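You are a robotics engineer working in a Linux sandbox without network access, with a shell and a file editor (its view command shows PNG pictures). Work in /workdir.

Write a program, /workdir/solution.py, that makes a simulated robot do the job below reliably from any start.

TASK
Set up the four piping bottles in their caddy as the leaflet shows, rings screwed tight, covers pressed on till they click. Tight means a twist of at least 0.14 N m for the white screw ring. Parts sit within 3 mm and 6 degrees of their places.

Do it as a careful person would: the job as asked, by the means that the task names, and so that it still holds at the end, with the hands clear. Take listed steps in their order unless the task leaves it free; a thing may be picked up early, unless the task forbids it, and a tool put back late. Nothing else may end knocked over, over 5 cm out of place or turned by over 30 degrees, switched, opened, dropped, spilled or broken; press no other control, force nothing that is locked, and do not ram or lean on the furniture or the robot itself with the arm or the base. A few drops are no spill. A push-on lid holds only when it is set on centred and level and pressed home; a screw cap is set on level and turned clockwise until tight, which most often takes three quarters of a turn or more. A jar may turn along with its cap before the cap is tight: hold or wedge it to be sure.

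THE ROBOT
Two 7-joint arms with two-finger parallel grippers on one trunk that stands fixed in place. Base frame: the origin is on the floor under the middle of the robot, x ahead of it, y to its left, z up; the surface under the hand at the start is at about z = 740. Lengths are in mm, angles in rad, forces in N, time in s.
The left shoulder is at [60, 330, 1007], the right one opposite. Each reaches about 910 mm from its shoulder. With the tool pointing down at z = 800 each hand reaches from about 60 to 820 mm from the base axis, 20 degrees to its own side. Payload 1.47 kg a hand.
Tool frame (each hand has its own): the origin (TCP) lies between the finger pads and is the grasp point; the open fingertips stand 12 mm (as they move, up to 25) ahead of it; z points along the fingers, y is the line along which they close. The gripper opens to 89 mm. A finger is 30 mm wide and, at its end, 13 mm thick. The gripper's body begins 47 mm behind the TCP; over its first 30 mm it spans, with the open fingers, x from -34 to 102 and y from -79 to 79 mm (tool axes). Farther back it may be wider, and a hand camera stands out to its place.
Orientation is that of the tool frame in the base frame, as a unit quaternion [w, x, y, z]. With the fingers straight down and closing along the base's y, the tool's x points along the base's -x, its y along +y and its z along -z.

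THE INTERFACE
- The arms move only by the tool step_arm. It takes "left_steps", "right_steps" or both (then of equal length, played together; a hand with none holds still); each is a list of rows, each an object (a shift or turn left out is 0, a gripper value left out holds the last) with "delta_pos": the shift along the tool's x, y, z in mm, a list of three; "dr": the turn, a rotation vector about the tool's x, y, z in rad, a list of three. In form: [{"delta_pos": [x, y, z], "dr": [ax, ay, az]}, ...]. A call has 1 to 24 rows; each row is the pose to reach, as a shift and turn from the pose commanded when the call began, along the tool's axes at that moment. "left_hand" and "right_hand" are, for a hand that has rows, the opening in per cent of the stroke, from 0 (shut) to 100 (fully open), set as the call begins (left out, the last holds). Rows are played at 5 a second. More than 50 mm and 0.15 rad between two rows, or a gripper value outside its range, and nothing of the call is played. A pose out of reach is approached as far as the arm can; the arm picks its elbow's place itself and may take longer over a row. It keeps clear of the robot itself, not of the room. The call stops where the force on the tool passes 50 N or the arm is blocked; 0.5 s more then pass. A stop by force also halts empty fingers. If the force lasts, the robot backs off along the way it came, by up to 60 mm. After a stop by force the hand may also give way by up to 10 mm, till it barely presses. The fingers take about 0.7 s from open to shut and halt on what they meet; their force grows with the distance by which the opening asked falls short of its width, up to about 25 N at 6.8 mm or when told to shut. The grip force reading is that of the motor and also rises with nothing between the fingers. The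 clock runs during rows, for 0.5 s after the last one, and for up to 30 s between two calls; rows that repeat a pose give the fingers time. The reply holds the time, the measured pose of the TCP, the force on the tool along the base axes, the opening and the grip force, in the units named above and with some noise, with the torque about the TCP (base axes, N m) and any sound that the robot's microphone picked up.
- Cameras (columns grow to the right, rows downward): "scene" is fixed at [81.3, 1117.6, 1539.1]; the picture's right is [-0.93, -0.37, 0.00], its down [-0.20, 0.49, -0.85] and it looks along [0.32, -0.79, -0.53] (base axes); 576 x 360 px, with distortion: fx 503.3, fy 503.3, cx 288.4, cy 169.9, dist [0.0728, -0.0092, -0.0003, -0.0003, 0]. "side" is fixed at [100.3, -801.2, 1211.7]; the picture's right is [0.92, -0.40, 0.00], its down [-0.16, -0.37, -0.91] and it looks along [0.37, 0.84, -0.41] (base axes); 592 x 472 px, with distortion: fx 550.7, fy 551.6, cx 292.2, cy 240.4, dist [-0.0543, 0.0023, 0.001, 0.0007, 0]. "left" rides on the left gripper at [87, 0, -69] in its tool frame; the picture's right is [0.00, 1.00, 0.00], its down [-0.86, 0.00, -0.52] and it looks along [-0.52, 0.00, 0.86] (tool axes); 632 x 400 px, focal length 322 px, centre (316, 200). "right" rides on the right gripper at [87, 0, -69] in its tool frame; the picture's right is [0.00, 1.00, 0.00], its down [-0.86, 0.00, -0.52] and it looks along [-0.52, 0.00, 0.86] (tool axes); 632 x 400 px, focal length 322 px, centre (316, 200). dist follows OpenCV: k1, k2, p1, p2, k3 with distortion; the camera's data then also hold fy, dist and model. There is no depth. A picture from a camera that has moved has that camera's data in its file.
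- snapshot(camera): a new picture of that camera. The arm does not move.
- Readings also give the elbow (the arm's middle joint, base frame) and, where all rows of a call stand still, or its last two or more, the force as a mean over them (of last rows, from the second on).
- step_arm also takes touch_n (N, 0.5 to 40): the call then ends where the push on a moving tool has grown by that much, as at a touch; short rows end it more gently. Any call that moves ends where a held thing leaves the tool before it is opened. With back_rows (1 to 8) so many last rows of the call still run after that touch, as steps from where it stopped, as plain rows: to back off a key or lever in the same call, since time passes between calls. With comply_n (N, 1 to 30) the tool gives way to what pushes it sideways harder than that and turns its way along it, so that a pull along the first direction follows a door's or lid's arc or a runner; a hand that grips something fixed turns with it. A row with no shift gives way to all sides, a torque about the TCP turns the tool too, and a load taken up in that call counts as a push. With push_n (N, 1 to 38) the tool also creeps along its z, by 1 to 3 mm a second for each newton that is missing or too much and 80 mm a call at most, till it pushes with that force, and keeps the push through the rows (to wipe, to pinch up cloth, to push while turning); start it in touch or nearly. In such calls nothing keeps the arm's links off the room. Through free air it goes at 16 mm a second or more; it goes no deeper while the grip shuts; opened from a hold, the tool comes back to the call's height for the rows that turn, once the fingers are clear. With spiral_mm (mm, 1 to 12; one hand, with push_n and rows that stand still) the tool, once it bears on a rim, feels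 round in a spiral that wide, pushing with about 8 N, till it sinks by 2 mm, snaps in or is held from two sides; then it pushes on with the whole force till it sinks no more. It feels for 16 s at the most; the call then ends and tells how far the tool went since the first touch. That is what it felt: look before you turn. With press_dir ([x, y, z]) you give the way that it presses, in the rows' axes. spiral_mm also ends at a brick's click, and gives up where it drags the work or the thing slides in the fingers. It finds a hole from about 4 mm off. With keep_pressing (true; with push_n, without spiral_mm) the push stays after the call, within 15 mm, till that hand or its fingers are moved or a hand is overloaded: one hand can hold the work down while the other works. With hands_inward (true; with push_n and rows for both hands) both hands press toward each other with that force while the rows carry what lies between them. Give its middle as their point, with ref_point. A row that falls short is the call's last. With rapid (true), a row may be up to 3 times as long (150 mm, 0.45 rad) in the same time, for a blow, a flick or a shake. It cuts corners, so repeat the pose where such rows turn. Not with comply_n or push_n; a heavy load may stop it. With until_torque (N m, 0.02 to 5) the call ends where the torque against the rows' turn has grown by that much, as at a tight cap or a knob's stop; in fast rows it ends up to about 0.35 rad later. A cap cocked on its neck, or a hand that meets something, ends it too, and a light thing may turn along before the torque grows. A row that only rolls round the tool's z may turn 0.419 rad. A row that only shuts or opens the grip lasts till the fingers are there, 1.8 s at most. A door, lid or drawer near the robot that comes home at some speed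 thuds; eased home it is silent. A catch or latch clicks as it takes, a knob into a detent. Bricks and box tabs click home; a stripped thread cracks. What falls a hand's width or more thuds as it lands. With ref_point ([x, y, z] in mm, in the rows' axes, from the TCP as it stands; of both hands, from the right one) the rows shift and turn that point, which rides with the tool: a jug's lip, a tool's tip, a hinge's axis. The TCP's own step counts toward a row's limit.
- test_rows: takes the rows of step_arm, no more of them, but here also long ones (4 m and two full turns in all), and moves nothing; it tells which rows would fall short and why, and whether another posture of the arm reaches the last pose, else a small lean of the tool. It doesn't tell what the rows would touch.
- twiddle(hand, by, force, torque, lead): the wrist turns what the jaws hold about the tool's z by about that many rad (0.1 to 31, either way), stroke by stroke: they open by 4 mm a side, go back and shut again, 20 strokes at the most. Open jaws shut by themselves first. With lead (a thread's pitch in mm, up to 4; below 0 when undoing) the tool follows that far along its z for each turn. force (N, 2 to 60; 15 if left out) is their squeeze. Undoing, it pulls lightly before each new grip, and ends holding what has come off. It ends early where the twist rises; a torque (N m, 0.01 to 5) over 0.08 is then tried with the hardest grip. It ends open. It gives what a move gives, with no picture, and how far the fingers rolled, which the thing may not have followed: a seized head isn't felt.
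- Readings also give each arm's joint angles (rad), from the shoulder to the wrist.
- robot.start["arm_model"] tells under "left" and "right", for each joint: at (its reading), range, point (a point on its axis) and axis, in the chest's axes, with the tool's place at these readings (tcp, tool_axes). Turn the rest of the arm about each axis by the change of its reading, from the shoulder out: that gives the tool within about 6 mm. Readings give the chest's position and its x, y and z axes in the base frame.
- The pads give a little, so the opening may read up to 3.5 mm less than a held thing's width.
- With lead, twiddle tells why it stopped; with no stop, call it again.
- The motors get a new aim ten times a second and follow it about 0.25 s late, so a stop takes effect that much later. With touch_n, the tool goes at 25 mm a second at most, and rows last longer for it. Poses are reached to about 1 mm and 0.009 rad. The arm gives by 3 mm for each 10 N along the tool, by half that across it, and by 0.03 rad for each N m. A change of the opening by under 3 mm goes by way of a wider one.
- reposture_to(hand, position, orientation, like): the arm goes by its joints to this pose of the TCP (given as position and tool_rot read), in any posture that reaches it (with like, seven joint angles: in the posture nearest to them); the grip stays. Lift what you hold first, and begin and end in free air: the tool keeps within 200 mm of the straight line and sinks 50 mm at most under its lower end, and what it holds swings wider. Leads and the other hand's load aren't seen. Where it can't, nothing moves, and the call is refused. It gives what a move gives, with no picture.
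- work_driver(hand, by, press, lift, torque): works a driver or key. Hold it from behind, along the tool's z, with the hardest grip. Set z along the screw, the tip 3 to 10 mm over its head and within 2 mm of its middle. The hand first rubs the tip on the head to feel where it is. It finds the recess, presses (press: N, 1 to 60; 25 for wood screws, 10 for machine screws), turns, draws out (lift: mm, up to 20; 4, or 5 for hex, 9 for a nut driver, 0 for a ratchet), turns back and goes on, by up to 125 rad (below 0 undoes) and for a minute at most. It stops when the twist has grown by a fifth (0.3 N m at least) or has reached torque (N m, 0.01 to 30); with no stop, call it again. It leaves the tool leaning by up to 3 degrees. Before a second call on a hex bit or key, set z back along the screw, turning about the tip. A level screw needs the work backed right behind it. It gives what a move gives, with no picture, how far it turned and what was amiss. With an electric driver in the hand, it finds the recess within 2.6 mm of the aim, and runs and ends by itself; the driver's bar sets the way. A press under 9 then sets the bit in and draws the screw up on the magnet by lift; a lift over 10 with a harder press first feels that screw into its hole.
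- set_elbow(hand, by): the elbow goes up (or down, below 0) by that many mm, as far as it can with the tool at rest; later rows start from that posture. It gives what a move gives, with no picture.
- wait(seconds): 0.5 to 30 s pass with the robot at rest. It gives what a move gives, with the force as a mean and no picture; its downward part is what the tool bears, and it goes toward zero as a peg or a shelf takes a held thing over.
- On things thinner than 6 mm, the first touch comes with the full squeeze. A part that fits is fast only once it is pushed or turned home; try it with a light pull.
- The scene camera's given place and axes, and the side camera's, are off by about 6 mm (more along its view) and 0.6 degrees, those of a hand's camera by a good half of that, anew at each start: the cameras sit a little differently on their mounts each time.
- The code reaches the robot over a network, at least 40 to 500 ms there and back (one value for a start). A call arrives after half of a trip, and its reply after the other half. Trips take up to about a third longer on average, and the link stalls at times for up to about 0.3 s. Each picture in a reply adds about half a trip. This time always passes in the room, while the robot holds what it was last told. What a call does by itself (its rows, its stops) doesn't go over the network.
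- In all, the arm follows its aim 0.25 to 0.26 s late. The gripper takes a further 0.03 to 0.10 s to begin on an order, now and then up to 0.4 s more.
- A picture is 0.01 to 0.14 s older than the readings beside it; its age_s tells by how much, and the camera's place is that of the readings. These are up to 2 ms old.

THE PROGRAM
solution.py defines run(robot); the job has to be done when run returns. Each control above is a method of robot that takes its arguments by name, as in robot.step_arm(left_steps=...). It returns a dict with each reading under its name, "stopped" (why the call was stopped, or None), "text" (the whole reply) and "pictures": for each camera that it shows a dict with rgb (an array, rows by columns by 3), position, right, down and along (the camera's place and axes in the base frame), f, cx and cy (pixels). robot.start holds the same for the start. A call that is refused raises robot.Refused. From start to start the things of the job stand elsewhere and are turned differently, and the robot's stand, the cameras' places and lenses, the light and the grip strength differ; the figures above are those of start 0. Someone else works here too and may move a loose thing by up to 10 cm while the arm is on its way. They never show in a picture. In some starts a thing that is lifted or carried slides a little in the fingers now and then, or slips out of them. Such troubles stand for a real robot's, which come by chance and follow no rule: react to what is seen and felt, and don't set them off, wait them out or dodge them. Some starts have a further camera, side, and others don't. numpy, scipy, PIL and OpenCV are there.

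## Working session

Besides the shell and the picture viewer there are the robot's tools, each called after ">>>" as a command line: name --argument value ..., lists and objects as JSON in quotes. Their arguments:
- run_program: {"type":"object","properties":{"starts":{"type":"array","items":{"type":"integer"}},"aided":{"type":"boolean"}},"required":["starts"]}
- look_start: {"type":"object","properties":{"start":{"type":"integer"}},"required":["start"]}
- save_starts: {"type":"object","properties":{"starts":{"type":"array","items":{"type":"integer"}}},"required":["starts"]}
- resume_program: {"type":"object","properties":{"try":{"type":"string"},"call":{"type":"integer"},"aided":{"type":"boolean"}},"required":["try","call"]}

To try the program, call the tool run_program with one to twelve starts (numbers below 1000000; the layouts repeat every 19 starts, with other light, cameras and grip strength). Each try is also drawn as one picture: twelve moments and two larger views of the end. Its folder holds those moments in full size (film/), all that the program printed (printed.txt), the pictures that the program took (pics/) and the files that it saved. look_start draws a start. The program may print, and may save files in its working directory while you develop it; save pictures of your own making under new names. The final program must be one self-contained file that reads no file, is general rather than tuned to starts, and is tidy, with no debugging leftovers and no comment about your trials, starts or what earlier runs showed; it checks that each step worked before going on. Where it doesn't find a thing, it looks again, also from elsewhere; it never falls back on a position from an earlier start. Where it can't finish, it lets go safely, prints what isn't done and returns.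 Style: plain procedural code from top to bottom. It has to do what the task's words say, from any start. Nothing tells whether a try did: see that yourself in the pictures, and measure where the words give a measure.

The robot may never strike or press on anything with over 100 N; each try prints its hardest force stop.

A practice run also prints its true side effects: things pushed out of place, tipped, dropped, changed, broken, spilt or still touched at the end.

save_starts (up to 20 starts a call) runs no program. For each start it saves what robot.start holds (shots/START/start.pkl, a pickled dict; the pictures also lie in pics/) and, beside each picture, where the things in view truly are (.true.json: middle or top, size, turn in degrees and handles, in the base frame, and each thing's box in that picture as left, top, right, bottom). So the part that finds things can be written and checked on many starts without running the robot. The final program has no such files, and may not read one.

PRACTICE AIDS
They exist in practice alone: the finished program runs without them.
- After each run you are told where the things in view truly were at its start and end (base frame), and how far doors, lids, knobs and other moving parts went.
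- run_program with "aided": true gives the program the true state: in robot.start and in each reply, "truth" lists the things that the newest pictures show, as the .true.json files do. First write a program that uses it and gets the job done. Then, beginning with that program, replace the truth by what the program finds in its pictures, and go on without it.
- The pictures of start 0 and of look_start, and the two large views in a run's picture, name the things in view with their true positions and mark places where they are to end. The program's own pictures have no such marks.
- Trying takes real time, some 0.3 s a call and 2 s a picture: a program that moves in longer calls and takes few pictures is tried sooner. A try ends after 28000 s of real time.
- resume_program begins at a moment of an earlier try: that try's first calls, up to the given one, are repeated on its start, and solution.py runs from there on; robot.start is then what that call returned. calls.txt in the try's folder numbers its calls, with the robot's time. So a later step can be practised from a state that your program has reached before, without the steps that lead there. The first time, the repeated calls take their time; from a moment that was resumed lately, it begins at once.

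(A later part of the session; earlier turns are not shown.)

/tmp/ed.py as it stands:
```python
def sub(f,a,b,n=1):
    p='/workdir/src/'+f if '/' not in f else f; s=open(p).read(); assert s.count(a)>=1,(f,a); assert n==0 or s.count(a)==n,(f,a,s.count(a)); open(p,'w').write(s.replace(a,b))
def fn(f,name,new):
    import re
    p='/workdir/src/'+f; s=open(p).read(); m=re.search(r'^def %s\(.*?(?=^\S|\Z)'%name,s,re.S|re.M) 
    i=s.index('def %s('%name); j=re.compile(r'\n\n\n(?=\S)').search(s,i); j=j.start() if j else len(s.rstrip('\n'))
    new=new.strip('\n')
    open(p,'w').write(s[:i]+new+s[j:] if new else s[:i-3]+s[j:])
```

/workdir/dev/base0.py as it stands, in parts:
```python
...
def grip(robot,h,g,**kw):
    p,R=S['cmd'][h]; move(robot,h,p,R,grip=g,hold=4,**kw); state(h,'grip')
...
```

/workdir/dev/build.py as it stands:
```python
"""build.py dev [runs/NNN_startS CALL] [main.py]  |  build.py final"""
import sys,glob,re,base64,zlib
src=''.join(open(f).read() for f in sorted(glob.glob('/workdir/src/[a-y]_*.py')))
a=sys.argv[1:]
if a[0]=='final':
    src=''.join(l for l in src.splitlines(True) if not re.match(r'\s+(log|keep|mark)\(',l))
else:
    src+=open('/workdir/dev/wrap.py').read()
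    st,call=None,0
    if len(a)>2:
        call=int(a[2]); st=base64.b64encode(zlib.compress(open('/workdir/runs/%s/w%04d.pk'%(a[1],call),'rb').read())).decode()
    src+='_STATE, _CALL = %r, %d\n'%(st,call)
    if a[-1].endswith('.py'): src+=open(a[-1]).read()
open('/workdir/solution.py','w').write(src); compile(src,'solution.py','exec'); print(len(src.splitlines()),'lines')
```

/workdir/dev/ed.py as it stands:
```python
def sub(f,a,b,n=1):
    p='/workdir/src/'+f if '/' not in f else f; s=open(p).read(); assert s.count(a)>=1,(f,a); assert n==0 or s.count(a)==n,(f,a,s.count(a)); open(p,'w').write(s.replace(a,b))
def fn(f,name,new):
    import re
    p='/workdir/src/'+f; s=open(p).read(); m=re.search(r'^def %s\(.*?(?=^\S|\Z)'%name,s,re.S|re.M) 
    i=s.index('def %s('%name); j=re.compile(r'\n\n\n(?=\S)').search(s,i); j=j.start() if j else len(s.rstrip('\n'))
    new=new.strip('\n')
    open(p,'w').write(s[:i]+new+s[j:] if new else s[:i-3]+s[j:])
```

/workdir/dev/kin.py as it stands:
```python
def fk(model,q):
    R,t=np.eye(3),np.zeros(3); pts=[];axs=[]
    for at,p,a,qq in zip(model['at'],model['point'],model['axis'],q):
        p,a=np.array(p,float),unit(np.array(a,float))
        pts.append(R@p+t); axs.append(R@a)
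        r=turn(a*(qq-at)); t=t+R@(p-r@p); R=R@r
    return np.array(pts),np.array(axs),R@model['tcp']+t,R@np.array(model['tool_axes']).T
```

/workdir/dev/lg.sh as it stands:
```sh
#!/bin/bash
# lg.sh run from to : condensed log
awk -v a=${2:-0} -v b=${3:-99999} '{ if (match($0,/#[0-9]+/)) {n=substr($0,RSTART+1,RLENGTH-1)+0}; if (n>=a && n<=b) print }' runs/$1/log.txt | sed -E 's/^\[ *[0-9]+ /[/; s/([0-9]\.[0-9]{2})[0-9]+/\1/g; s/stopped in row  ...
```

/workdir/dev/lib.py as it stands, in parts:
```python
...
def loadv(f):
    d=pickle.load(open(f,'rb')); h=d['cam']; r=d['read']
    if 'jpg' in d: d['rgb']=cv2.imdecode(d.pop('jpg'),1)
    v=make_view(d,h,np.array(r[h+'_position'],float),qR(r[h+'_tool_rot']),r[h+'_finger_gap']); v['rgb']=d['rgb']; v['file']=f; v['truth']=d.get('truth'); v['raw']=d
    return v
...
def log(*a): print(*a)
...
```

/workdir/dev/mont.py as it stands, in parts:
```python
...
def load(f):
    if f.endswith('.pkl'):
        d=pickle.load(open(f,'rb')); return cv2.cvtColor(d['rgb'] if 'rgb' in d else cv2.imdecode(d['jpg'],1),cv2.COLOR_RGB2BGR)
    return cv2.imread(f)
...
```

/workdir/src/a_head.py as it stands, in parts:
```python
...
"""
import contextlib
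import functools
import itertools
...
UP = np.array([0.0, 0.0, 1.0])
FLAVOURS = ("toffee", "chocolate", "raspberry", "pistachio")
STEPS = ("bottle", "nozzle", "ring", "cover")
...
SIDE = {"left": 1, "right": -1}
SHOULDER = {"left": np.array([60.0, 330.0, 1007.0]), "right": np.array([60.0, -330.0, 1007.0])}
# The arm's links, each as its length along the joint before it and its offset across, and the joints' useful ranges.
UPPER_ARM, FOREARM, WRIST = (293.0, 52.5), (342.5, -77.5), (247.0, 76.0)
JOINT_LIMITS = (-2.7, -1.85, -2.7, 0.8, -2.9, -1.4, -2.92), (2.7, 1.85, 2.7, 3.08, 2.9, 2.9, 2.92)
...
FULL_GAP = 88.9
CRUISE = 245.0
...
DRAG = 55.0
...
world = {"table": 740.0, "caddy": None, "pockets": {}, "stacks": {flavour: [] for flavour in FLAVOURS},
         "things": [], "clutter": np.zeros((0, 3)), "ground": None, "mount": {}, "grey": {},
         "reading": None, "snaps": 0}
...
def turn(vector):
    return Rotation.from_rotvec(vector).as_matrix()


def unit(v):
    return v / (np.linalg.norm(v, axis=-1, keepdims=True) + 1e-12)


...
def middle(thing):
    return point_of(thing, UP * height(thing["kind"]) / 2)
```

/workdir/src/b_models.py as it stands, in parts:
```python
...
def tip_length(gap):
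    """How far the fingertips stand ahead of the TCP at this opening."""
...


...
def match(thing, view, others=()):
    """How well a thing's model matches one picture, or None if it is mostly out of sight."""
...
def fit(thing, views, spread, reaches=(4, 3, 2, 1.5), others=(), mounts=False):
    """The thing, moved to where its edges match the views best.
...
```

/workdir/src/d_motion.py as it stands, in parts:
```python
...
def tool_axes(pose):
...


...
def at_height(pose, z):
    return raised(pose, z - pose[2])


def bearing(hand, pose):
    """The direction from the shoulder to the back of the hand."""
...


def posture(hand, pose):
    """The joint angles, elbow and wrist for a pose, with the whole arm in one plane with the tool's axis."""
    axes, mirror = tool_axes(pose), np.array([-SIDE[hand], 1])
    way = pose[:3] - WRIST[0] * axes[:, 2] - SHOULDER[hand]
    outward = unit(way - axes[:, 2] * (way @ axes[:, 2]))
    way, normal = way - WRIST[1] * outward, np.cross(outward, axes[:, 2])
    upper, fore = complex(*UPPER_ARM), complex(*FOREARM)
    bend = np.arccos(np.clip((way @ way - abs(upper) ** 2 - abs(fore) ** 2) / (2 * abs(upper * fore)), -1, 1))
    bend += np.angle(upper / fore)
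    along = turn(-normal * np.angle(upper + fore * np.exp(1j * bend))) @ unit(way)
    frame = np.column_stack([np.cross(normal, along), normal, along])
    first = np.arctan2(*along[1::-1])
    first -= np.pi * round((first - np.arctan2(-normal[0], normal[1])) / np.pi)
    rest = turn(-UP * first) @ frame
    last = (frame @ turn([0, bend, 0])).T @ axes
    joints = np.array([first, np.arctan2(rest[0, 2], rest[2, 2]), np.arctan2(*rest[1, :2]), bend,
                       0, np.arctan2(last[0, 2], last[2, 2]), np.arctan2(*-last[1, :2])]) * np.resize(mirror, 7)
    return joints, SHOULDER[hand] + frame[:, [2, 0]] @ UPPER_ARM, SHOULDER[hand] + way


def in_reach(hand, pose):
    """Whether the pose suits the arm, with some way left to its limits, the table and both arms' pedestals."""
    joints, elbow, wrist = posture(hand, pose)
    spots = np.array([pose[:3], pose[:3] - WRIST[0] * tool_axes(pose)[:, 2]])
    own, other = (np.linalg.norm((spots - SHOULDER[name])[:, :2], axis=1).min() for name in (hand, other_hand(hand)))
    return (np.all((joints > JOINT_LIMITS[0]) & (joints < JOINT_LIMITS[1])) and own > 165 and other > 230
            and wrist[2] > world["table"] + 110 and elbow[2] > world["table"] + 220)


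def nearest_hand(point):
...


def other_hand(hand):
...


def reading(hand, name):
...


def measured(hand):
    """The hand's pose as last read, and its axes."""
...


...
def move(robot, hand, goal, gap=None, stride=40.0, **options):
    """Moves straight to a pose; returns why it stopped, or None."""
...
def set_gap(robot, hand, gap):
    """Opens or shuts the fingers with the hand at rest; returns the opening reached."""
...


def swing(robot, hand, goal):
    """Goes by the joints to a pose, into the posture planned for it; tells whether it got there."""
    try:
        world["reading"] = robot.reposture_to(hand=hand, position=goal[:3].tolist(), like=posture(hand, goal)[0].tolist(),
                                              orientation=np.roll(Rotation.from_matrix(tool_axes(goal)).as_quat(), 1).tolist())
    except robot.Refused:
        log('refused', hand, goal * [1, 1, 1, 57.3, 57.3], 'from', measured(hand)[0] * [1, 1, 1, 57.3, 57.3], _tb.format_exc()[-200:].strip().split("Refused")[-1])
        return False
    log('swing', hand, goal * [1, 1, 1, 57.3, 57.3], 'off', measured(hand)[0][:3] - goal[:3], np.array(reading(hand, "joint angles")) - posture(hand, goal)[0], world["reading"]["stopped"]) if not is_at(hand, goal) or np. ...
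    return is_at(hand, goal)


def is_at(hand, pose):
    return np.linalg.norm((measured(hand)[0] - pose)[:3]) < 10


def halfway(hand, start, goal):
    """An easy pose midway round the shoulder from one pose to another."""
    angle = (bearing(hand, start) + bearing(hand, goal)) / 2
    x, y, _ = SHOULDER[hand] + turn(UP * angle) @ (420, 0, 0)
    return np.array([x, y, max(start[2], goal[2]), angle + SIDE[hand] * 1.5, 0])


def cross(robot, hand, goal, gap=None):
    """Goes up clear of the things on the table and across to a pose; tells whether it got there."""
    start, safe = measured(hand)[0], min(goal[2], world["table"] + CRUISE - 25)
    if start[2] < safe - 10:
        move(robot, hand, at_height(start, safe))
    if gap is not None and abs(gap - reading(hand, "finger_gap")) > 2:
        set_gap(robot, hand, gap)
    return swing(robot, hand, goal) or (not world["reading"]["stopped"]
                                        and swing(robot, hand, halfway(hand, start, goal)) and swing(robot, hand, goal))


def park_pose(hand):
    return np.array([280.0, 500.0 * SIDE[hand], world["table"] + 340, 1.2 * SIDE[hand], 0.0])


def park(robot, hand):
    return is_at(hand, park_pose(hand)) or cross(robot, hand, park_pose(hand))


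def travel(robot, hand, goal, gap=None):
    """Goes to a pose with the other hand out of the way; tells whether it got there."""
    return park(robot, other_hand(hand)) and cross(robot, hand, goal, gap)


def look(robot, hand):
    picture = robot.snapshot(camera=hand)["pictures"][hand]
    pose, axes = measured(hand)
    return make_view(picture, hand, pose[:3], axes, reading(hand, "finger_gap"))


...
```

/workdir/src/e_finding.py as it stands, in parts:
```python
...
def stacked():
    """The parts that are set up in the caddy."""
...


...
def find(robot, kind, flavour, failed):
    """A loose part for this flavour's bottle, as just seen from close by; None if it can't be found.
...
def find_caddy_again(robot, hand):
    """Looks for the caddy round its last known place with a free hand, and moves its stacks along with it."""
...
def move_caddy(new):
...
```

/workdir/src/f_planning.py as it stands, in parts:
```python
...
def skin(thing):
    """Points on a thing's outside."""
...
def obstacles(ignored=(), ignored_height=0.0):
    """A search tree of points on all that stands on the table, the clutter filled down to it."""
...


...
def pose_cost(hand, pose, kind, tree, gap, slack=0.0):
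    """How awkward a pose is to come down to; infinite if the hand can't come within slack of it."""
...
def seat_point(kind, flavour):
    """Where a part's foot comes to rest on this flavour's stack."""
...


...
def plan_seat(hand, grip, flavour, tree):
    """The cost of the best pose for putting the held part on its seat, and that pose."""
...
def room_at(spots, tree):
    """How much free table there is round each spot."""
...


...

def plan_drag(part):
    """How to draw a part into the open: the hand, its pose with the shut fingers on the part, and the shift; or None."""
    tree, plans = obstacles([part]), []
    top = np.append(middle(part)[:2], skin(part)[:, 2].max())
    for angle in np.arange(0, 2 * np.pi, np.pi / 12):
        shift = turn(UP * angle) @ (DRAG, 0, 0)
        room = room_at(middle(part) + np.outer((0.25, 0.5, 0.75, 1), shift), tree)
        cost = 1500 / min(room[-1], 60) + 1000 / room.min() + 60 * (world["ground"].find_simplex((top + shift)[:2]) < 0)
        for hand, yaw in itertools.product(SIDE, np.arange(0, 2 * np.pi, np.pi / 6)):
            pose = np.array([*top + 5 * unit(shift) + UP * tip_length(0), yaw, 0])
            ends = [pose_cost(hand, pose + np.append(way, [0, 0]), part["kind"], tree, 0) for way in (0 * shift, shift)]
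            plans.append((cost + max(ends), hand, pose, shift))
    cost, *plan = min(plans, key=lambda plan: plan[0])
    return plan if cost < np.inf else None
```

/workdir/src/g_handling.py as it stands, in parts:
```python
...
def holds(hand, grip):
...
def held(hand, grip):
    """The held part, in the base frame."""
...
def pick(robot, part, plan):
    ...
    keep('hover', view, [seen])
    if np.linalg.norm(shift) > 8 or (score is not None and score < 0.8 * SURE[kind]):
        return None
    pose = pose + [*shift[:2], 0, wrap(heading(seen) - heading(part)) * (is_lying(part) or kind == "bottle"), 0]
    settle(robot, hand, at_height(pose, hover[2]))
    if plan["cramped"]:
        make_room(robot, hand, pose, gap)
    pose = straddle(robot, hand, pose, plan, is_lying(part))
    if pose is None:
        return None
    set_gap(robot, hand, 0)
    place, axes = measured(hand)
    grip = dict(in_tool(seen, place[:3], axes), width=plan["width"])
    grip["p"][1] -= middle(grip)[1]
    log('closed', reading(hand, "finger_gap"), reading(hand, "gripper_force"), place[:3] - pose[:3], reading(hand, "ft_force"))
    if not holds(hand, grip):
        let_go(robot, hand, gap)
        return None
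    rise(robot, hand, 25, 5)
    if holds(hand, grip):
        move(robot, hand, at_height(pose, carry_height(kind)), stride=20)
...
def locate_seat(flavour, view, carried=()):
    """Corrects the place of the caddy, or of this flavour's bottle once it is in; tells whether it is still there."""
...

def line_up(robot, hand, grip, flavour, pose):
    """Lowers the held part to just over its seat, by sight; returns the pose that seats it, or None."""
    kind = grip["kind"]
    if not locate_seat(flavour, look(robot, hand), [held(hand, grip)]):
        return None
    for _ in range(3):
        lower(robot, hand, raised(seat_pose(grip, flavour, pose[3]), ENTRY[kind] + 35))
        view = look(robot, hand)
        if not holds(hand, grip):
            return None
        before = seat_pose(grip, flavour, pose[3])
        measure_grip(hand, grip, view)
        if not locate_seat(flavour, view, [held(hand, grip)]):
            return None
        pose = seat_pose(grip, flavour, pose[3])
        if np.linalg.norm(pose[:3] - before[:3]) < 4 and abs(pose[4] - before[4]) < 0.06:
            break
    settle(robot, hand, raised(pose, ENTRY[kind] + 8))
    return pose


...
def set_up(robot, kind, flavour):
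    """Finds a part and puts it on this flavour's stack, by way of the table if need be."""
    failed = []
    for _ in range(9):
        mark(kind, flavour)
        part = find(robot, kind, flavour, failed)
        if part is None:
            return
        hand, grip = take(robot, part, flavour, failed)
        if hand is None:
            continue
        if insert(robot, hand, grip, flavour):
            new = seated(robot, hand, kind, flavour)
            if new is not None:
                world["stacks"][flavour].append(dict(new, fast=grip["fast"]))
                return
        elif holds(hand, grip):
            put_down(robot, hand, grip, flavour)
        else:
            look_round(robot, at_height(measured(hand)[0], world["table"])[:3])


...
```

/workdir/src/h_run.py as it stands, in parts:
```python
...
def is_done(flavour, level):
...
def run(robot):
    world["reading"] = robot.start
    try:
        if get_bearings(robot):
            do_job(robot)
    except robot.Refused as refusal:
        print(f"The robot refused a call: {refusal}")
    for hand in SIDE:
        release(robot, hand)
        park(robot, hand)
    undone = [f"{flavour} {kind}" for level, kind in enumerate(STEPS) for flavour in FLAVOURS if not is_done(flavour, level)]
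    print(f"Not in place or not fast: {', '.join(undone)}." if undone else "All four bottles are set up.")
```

```bash
cd /workdir && cat > /tmp/edit3.py <<'E'
exec(open('/workdir/dev/ed.py').read())
fn('f_planning.py','plan_drag','''def plan_drag(part):
    """How to draw a part into the open: the hand, its pose with the shut fingers on the part, and the shift; or None."""
    def tightness(shift):
        room = room_at(middle(part) + np.outer((0.25, 0.5, 0.75, 1), shift), tree)
        return 1500 / min(room[-1], 60) + 1000 / room.min() + 60 * (world["ground"].find_simplex((top + shift)[:2]) < 0)

    tree, top = obstacles([part]), np.append(middle(part)[:2], skin(part)[:, 2].max())
    for shift in sorted((turn(UP * angle) @ (DRAG, 0, 0) for angle in np.arange(0, 2 * np.pi, np.pi / 12)), key=tightness):
        plans = []
        for hand, yaw in itertools.product(SIDE, np.arange(0, 2 * np.pi, np.pi / 6)):
            pose = np.array([*top + 5 * unit(shift) + UP * tip_length(0), yaw, 0])
            cost = max(pose_cost(hand, end, part["kind"], tree, 0) for end in (pose, pose + np.append(shift, [0, 0])))
            plans.append((cost + 10 * (hand != nearest_hand(top)), hand, pose))
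        cost, hand, pose = min(plans, key=lambda plan: plan[0])
        if cost < np.inf:
            return hand, pose, shift
    return None
''')
fn('h_run.py','do_job','''def undone():
    """The level and flavour of each part that is not yet in place and fast."""
    return [(level, flavour) for level in range(len(STEPS)) for flavour in FLAVOURS if not is_done(flavour, level)]


def do_job(robot):
    """Works through the leaflet, and stops at a step that it can't complete."""
    tries = collections.Counter()
    while undone():
        level, flavour = min(undone(), key=lambda job: (job[0], tries[job], -seat_point("bottle", job[1])[1]))
        if tries[level, flavour] == 3:
            return
        tries[level, flavour] += 1
        kind, stack = STEPS[level], world["stacks"][flavour]
        if len(stack) == level:
            set_up(robot, kind, flavour)
        if len(stack) > level and not is_done(flavour, level):
            stack[level]["fast"] = (tighten if kind == "ring" else press_home)(robot, stack[level], flavour)
''')
sub('h_run.py','''    undone = [f"{flavour} {kind}" for level, kind in enumerate(STEPS) for flavour in FLAVOURS if not is_done(flavour, level)]
    print(f"Not in place or not fast: {', '.join(undone)}." if undone else "All four bottles are set up.")''','''    missing = ", ".join(f"{flavour} {STEPS[level]}" for level, flavour in undone())
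    print(f"Not in place or not fast: {missing}." if missing else "All four bottles are set up.")''')
sub('a_head.py','import contextlib\n','import collections\n')
sub('g_handling.py','''def line_up(robot, hand, grip, flavour, pose):
    """Lowers the held part to just over its seat, by sight; returns the pose that seats it, or None."""
    kind = grip["kind"]
    if not locate_seat(flavour, look(robot, hand), [held(hand, grip)]):
        return None
''','''def check_nozzle(flavour, view, ring):
    """Strikes the nozzle off this flavour's stack if the view shows that it has come off."""
    nozzle = world["stacks"][flavour][-1]
    others = [part for part in stacked() if part is not nozzle] + [ring]
    score = match(fit(nozzle, [view], [0.5, 0.5, 1.5, 0, 0, 0], (4, 2, 1.5), others), view, others)
    log('nozzle there', score)
    if score is not None and score < 0.27:
        world["stacks"][flavour].pop()


def is_due(kind, flavour):
    return len(world["stacks"][flavour]) == STEPS.index(kind)


def line_up(robot, hand, grip, flavour, pose):
    """Lowers the held part to just over its seat, by sight; returns the pose that seats it, or None."""
    kind, view = grip["kind"], look(robot, hand)
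    if not locate_seat(flavour, view, [held(hand, grip)]):
        return None
    if kind == "ring":
        check_nozzle(flavour, view, held(hand, grip))
''')
sub('g_handling.py','''        if pose is None:
            if holds(hand, grip):
                find_caddy_again(robot, other_hand(hand))
            continue
''','''        if not (is_due(kind, flavour) and holds(hand, grip)):
            return False
        if pose is None:
            find_caddy_again(robot, other_hand(hand))
            continue
''')
sub('g_handling.py','''        part = find(robot, kind, flavour, failed)
        if part is None:''','''        part = find(robot, kind, flavour, failed) if is_due(kind, flavour) else None
        if part is None:''')
E
python3 /tmp/edit3.py; cat > dev/main_swing.py <<'E'

def _MAIN(robot):
    world["reading"] = robot.start
    rng = np.random.default_rng(int(abs(robot.start["left_position"][0]) * 10))
    for k in range(70):
        hand = ["left", "right"][(k // 7) % 2]
        for _ in range(2000):
            lean = rng.choice([0, 0, 0, 0, 0.15, -0.15, 0.3, -0.3, 0.45, -0.45, 1.17, 1.17])
            pose = np.array([rng.uniform(190, 720), rng.uniform(-520, 450), 770, rng.uniform(0, 6.28), lean])
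            over = at_height(pose, 960)
            if in_reach(hand, pose) and in_reach(hand, over) and abs(posture(hand, over)[0][6] - posture(hand, pose)[0][6]) < 1: break
        if lean > 1: over = at_height(pose, 1000)
        t0, c0 = _tm.time(), world["reading"]["clock"]
        ok = travel(robot, hand, over)
        start, axes = measured(hand)
        r = robot.test_rows(**{hand + "_steps": [{"delta_pos": (s * (pose - start)[:3] @ axes).tolist()} for s in np.linspace(0.1, 1, 10)]})
        log('T', hand, over * [1, 1, 1, 57.3, 57.3], ok, 'real %.1f sim %.1f' % (_tm.time() - t0, world["reading"]["clock"] - c0), 'dq %.2f' % np.abs(np.array(reading(hand, "joint angles")) - posture(hand, over)[0]).max(), 'err', (measured(hand)[0] - over)[:3], r["text"][:200] if "fall short" in r["text"] else "", posture(hand, pose)[0] if "fall short" in r["text"] else "")
E
python3 - <<'E'
exec(open('/workdir/dev/lib.py').read()); exec(open('/workdir/dev/kin.py').read())
m=pickle.load(open(sorted(glob.glob('/workdir/shots/*/start.pkl'))[0],'rb'))['arm_model']
rng=np.random.default_rng(0)
def rp(h,leans):
    while 1:
        pose = np.array([rng.uniform(190, 720), rng.uniform(-520, 450), 960, rng.uniform(0, 6.28), rng.choice(leans)])
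        if in_reach(h,pose) and in_reach(h,at_height(pose,770)): return pose
for name,la,lb in (('flat',[0],[0]),('small',[0,.15,-.15,.3,-.3,.45,-.45],[0,.15,-.15,.3,-.3,.45,-.45]),('big',[0,-.24],[1.17])):
    out=[]
    for k in range(200):
        h='right'; a,b=rp(h,la),rp(h,lb); qa,qb=posture(h,a)[0],posture(h,b)[0]
        P=np.array([fk(m[h],qa+(qb-qa)*s)[2]+[0,0,1007] for s in np.linspace(0,1,11)])
        d=unit(b[:3]-a[:3]); off=(P-a[:3]); dev=np.linalg.norm(off-np.outer(np.clip(off@d,0,np.linalg.norm(b[:3]-a[:3])),d),axis=1).max()
        out.append((960-P[:,2].min(),P[:,2].max()-960,dev))
    print(name,np.percentile(out,[50,80,90,97,100],axis=0).T)
E
```

```text
flat [[ -0.12  -0.11  -0.11  -0.11  -0.11]
 [  5.81  21.16  40.08  65.14  87.74]
 [ 32.63  79.7   94.53 139.1  162.19]]
small [[ -0.09  10.05  30.33  70.76 106.73]
 [  8.28  40.21  63.29  90.89 148.5 ]
 [ 48.85  85.04 112.94 159.6  194.67]]
big [[ 89.08 161.66 184.61 215.53 267.03]
 [  0.13  61.31 127.93 164.01 256.54]
 [142.76 179.06 203.02 232.33 272.11]]
```

```bash
cd /workdir && cat > /tmp/edit4.py <<'E'
exec(open('/workdir/dev/ed.py').read())
s=open('/workdir/src/d_motion.py').read()
a=s.index('def swing'); b=s.index('def park_pose')
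s=s[:a]+'''def is_at(hand, pose):
    return np.linalg.norm((measured(hand)[0] - pose)[:3]) < 10


def halfway(hand, start, goal):
    """The pose midway between two others, on the way round the shoulder."""
    ways = [complex(*(pose[:3] - SHOULDER[hand])[:2]) for pose in (start, goal)]
    way = np.abs(ways).mean() * np.exp(1j * np.angle(ways).mean())
    turns = [SIDE[hand] * (pose[3] - bearing(hand, pose)) % (2 * np.pi) for pose in (start, goal)]
    return np.array([*SHOULDER[hand][:2] + (way.real, way.imag), max(start[2], goal[2]),
                     np.angle(way) + SIDE[hand] * np.mean(turns), (start[4] + goal[4]) / 2])


def swing(robot, hand, goal, splits=3):
    """Goes by the joints to a pose in its planned posture, in legs if the hand would sag; tells whether it got there."""
    start, joints = measured(hand)[0], posture(hand, goal)[0]
    sag = min(start[2], goal[2]) - tcp_at(hand, (joints + reading(hand, "joint angles")) / 2)[2]
    if sag < 12 or not splits:
        try:
            quaternion = np.roll(Rotation.from_matrix(tool_axes(goal)).as_quat(), 1)
            world["reading"] = robot.reposture_to(hand=hand, position=goal[:3].tolist(),
                                                  orientation=quaternion.tolist(), like=joints.tolist())
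            log('swing', hand, goal * [1, 1, 1, 57.3, 57.3], 'off', measured(hand)[0][:3] - goal[:3], np.array(reading(hand, "joint angles")) - joints, world["reading"]["stopped"]) if not is_at(hand, goal) or np.abs(np.array(reading(hand, "joint angles")) - joints).max() > 0.3 else 0
            return is_at(hand, goal)
        except robot.Refused:
            log('refused', splits, hand, goal * [1, 1, 1, 57.3, 57.3], 'from', start * [1, 1, 1, 57.3, 57.3], _tb.format_exc()[-260:].strip().split("Refused")[-1])
            if not splits:
                return False
    return swing(robot, hand, halfway(hand, start, goal), splits - 1) and swing(robot, hand, goal, splits - 1)


def cross(robot, hand, goal, gap=None):
    """Goes up clear of the things on the table and across to a pose; tells whether it got there."""
    start, safe = measured(hand)[0], min(goal[2], world["table"] + CRUISE - 25)
    if start[2] < safe - 10:
        move(robot, hand, at_height(start, safe))
    if gap is not None and abs(gap - reading(hand, "finger_gap")) > 2:
        set_gap(robot, hand, gap)
    return swing(robot, hand, goal)


'''+s[b:]
s=s.replace('''def in_reach(hand, pose):''','''def tcp_at(hand, joints):
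    place, frame = SHOULDER[hand], np.eye(3)
    for roll, bend, link in zip(joints[0::2], joints[1::2], (UPPER_ARM, FOREARM, WRIST)):
        frame = frame @ turn(-SIDE[hand] * roll * UP) @ turn([0, bend, 0])
        place = place + frame[:, [2, 0]] @ link
    return place


def in_reach(hand, pose):''')
s=s.replace('way - WRIST[1] * outward','way + WRIST[1] * outward')
open('/workdir/src/d_motion.py','w').write(s)
sub('a_head.py','(247.0, 76.0)','(247.0, -76.0)')
E
python3 /tmp/edit4.py; python3 - <<'E'
exec(open('/workdir/dev/lib.py').read())
p=np.array([400,-200,900,2.,0.3]); print(tcp_at('right',posture('right',p)[0]),tcp_at('left',posture('left',p)[0]))
m=pickle.load(open(sorted(glob.glob('/workdir/shots/*/start.pkl'))[0],'rb'))
class R:
    class Refused(Exception): pass
    start=m; n=0
    def reposture_to(s,hand,position,orientation,like):
        s.n+=1; r=dict(world['reading']); r[hand+'_position']=position; r[hand+'_tool_rot']=orientation; r[hand+'_joint angles']=like; r['stopped']=None; return r
    def step_arm(s,**k): return world['reading']
    def test_rows(s,**k): return {'text':''}
import time as _tm, traceback as _tb
exec(open('/workdir/dev/main_swing.py').read())
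def log(*a): pass
r=R(); _MAIN(r); print(r.n)
E
python3 dev/build.py dev dev/main_swing.py
```

```text
[ 401.04 -244.29  907.34] [ 404.92 -196.4   899.86]
125
1717 lines
```

```bash
cd /workdir && python3 - <<'E'
exec(open('/workdir/dev/ed.py').read())
fn('d_motion.py','tcp_at','''def tcp_at(hand, joints):
    angles = joints * np.resize([-SIDE[hand], 1], 7)
    place, frame = SHOULDER[hand], np.eye(3)
    for order, turns, link in (("ZYZ", angles[:3], UPPER_ARM), ("Y", angles[3], FOREARM), ("ZY", angles[4:6], WRIST)):
        frame = frame @ Rotation.from_euler(order, turns).as_matrix()
        place = place + frame[:, [2, 0]] @ link
    return place
''')
exec(open('/workdir/dev/lib.py').read())
p=np.array([400,-100,900,2.,0.3]); print(tcp_at('right',posture('right',p)[0]),tcp_at('left',posture('left',p)[0]))
E
python3 dev/build.py dev dev/main_swing.py
```

```text
[ 400. -100.  900.] [ 400. -100.  900.]
1718 lines
```

>>> run_program --starts '[0,94]'

```text
start 0: the program ran to its end; ended at 345 s after 180 calls; force stops 0; side effects: none; picture: runs/022_start0/film.png
truly, at the start (base frame, mm): bottle caddy middle [404.0, 111.0, 761.0], turned 89.0 degrees; toffee bottle middle [638.0, -55.0, 798.0], turned -138.0 degrees; steel star nozzle middle [665.0, -273.0, 748.0], turned -171.0 degrees; chocolate bottle middle [418.0, 433.0, 798.0], turned -113.0 degrees; steel star nozzle middle [438.0, -309.0, 760.0], turned 25.0 degrees; raspberry bottle middle [642.0, 140.0, 798.0], turned 156.0 degrees; steel star nozzle middle [325.0, -17.0, 756.0], turned 9.0 degrees; pistachio bottle middle [350.0, 327.0, 798.0], turned 94.0 degrees; steel star nozzle middle [567.0, 22.0, 756.0], turned 61.0 degrees; white screw ring middle [362.0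, -95.0, 749.0], turned 80.0 degrees; orange tip cover middle [439.0, -90.0, 757.0], turned -10.0 degrees; white screw ring middle [486.0, -18.0, 749.0], turned -172.0 degrees; brown tip cover middle [665.0, -188.0, 757.0], turned -26.0 degrees; white screw ring middle [447.0, -377.0, 749.0], turned -179.0 degrees; pink tip cover middle [592.0, -378.0, 757.0], turned -92.0 degrees; white screw ring middle [569.0, -77.0, 749.0], turned -115.0 degrees
truly, at the end (base frame, mm): bottle caddy middle [404.0, 111.0, 761.0], turned 89.0 degrees; toffee bottle middle [638.0, -55.0, 798.0], turned -138.0 degrees; steel star nozzle middle [665.0, -273.0, 748.0], turned -171.0 degrees; chocolate bottle middle [418.0, 433.0, 798.0], turned -113.0 degrees; steel star nozzle middle [438.0, -309.0, 760.0], turned 25.0 degrees; raspberry bottle middle [642.0, 140.0, 798.0], turned 156.0 degrees; steel star nozzle middle [325.0, -17.0, 756.0], turned 9.0 degrees; pistachio bottle middle [350.0, 327.0, 798.0], turned 94.0 degrees; steel star nozzle middle [567.0, 22.0, 756.0], turned 61.0 degrees; white screw ring middle [362.0, -95.0, 749.0], turned 80.0 degrees; orange tip cover middle [439.0, -90.0, 757.0], turned -10.0 degrees; white screw ring middle [486.0, -18.0, 749.0], turned -172.0 degrees; brown tip cover middle [665.0, -188.0, 757.0], turned -26.0 degrees; white screw ring middle [447.0, -377.0, 749.0], turned -179.0 degrees; pink tip cover middle [592.0, -378.0, 757.0], turned -92.0 degrees; white screw ring middle [569.0, -77.0, 749.0], turned -115.0 degrees

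start 94: the program ran to its end; ended at 352 s after 177 calls; force stops 0; side effects: none; picture: runs/022_start94/film.png
truly, at the start (base frame, mm): bottle caddy middle [272.0, 15.0, 761.0], turned 91.0 degrees; toffee bottle middle [392.0, 271.0, 798.0], turned -77.0 degrees; steel star nozzle middle [419.0, -12.0, 756.0], turned -5.0 degrees; chocolate bottle middle [503.0, 304.0, 798.0], turned -71.0 degrees; steel star nozzle middle [346.0, -212.0, 748.0], turned -177.0 degrees; raspberry bottle middle [434.0, 74.0, 798.0], turned -150.0 degrees; steel star nozzle middle [540.0, 125.0, 756.0], turned -112.0 degrees; pistachio bottle middle [304.0, 277.0, 798.0], turned -81.0 degrees; steel star nozzle middle [228.0, -381.0, 756.0], turned -9.0 degrees; white screw ring middle [591.0, -104.0, 749.0], turned -45.0 degrees; orange tip cover middle [596.0, -398.0, 757.0], turned -172.0 degrees; white screw ring middle [597.0, -267.0, 749.0], turned 174.0 degrees; brown tip cover middle [225.0, -185.0, 757.0], turned -90.0 degrees; white screw ring middle [253.0, -480.0, 749.0], turned 61.0 degrees; pink tip cover middle [533.0, -114.0, 757.0], turned 8.0 degrees; white screw ring middle [446.0, -115.0, 749.0], turned -152.0 degrees
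truly, at the end (base frame, mm): bottle caddy middle [272.0, 15.0, 761.0], turned 91.0 degrees; toffee bottle middle [392.0, 271.0, 798.0], turned -77.0 degrees; steel star nozzle middle [419.0, -12.0, 756.0], turned -5.0 degrees; chocolate bottle middle [503.0, 304.0, 798.0], turned -71.0 degrees; steel star nozzle middle [346.0, -212.0, 748.0], turned -177.0 degrees; raspberry bottle middle [434.0, 74.0, 798.0], turned -150.0 degrees; steel star nozzle middle [540.0, 125.0, 756.0], turned -112.0 degrees; pistachio bottle middle [304.0, 277.0, 798.0], turned -81.0 degrees; steel star nozzle middle [228.0, -381.0, 756.0], turned -9.0 degrees; white screw ring middle [591.0, -104.0, 749.0], turned -45.0 degrees; orange tip cover middle [596.0, -398.0, 757.0], turned -172.0 degrees; white screw ring middle [597.0, -267.0, 749.0], turned 174.0 degrees; brown tip cover middle [225.0, -185.0, 757.0], turned -90.0 degrees; white screw ring middle [253.0, -480.0, 749.0], turned 61.0 degrees; pink tip cover middle [533.0, -114.0, 757.0], turned 8.0 degrees; white screw ring middle [446.0, -115.0, 749.0], turned -152.0 degrees
```

```bash
cd /workdir; for r in 022_start0 022_start94; do grep -c ' T ' runs/$r/log.txt; W=260 dev/lg.sh $r | grep -E 'refused|swing|False|short'; W=200 dev/lg.sh $r | sed -n 10,20p; grep -o 'dq [0-9.]*' runs/$r/log.txt | sort | uniq -c | tail -4; done; grep -v '\[\]$' runs/022_*/moves.txt | cut -c1-100,300-500 | head
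```

```text
70
[#28 p0] T right [ 503.7 -353.3 960. 297.3 -17.2] True real 1.9 sim 2.7 dq 0.07 err [-0.2 0.3 -0.2] 
[#30 p0] T right [ 576. -113.8 960. 288.2 0. ] True real 2.6 sim 2.5 dq 0.01 err [ 0.5 -0.4 -0.2] 
[#32 p0] T right [330.3 83.5 960. 236. 25.8] True real 1.7 sim 2.7 dq 0.07 err [-0.4 0.3 0.1] 
[#34 p0] T right [268.6 -69.6 960. 284.4 8.6] True real 1.3 sim 2.1 dq 0.03 err [0.3 0.3 0.4] 
[#38 p0] T right [477.8 19.1 960. 13.5 -25.8] True real 5.5 sim 8.0 dq 0.08 err [ 0.2 -0.3 0.4] 
[#41 p0] T left [548.5 72. 960. 106.3 0. ] True real 4.5 sim 7.1 dq 0.01 err [ 0.2 -0.2 -0.5] 
[#43 p0] T left [563. 264. 960. 245.1 -8.6] True real 2.2 sim 3.3 dq 0.02 err [-0.1 -0. -0.3] 
[#45 p0] T left [611.7 245. 960. 162.8 0. ] True real 2.1 sim 2.6 dq 0.00 err [0.4 0.3 0.1] 
[#47 p0] T left [ 295.1 -202.6 960. 199.8 0. ] True real 1.7 sim 2.8 dq 0.03 err [-0.2 0.3 -0.1] 
[#49 p0] T left [ 305.8 -295.5 960. 49.1 8.6] True real 2.6 sim 4.0 dq 0.06 err [-0.3 0.1 0.3] 
[#51 p0] T left [537.3 303.4 960. 334.3 0. ] True real 3.2 sim 5.3 dq 0.18 err [ 0.1 -0.2 0.5] 
      2 dq 0.09
      1 dq 0.10
      1 dq 0.18
      1 dq 0.23
70
[#122 p0] swing left [358.3 -35.4 960. 30.5 0. ] off [ 0.5 -0.6 0.2] [-0.5 0. 0.5 -0. -0. 0. 0. ] None
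[#30 p0] T right [ 418.4 -214.8 960. 180.6 8.6] True real 2.2 sim 2.3 dq 0.01 err [ 0.2 -0.3 0.6] 
[#32 p0] T right [367.9 394.4 960. 244.4 25.8] True real 1.7 sim 2.6 dq 0.04 err [-0.9 0.1 -1.2] 
[#34 p0] T right [ 366.9 -106.1 960. 78.2 0. ] True real 2.5 sim 3.5 dq 0.02 err [-0.1 -0.7 -0.1] 
[#36 p0] T right [ 355.6 -497.2 960. 345.8 0. ] True real 1.6 sim 2.3 dq 0.02 err [-0.5 -0.3 -0.2] 
[#38 p0] T right [ 438. -106.1 960. 123. 0. ] True real 2.0 sim 2.5 dq 0.13 err [-0.4 0.3 0.1] 
[#41 p0] T left [ 329.5 -198.3 960. 127.6 -17.2] True real 5.4 sim 9.2 dq 0.06 err [-0.4 0.3 -0.8] 
[#43 p0] T left [430.8 445.2 960. 137.1 -25.8] True real 2.9 sim 3.8 dq 0.06 err [-0.3 -0.2 -0.6] 
[#45 p0] T left [ 291.3 -135.4 1000. 77.8 67. ] True real 3.5 sim 5.4 dq 0.02 err [-0.4 0.1 0.1] 
[#50 p0] T left [ 534.8 367.6 1000. 79.3 67. ] True real 5.9 sim 9.0 dq 0.01 err [-1.1 -0.9 -0.3] 
[#54 p0] T left [ 640.4 317.7 1000. 194.3 67. ] True real 5.6 sim 9.2 dq 0.02 err [-0.4 -0.4 0.1] 
[#58 p0] T left [ 465.1 274.9 1000. 109.6 67. ] True real 3.9 sim 5.3 dq 0.01 err [-0.1 0.2 0.5] 
      2 dq 0.11
      3 dq 0.12
      2 dq 0.13
      1 dq 0.47
```

```bash
cd /workdir && cat > dev/main_drop.py <<'E'

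_LIMIT[0] = 8000
_ins, _DROPS, _RNG = insert, {"bottle": 1, "nozzle": 1, "ring": 2, "cover": 2, "caddy": 1}, [None]
def insert(robot, hand, grip, flavour):
    kind = grip["kind"]
    if _RNG[0] is None: _RNG[0] = np.random.default_rng(int(abs(world["caddy"]["p"][0]) * 1000))
    rng = _RNG[0]
    cost, pose = plan_seat(hand, grip, flavour, obstacles(world["stacks"][flavour]))
    if cost < np.inf and _DROPS[kind] and rng.random() < 0.35:
        _DROPS[kind] -= 1
        start = measured(hand)[0]; way = np.append((pose - start)[:2], [0, 0, 0])
        share = rng.uniform(0.0, 0.5)
        if travel(robot, hand, start + share * way):
            move(robot, hand, start + (share + 0.2) * way, FULL_GAP); set_gap(robot, hand, 0)
            log('DROP', kind, measured(hand)[0][:3])
    elif cost < np.inf and _DROPS["caddy"] and rng.random() < 0.06:
        _DROPS["caddy"] = 0
        c = world["caddy"]; a = rng.uniform(0, 6.28)
        move_caddy(dict(c, p=c["p"] + rng.uniform(30, 90) * np.array([np.cos(a), np.sin(a), 0]), R=turn(UP * rng.uniform(-0.15, 0.15)) @ c["R"]))
        log('FAKE CADDY SHIFT', world["caddy"]["p"] - c["p"])
    return _ins(robot, hand, grip, flavour)
E
python3 dev/build.py dev dev/main_drop.py
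```

```text
1722 lines
```

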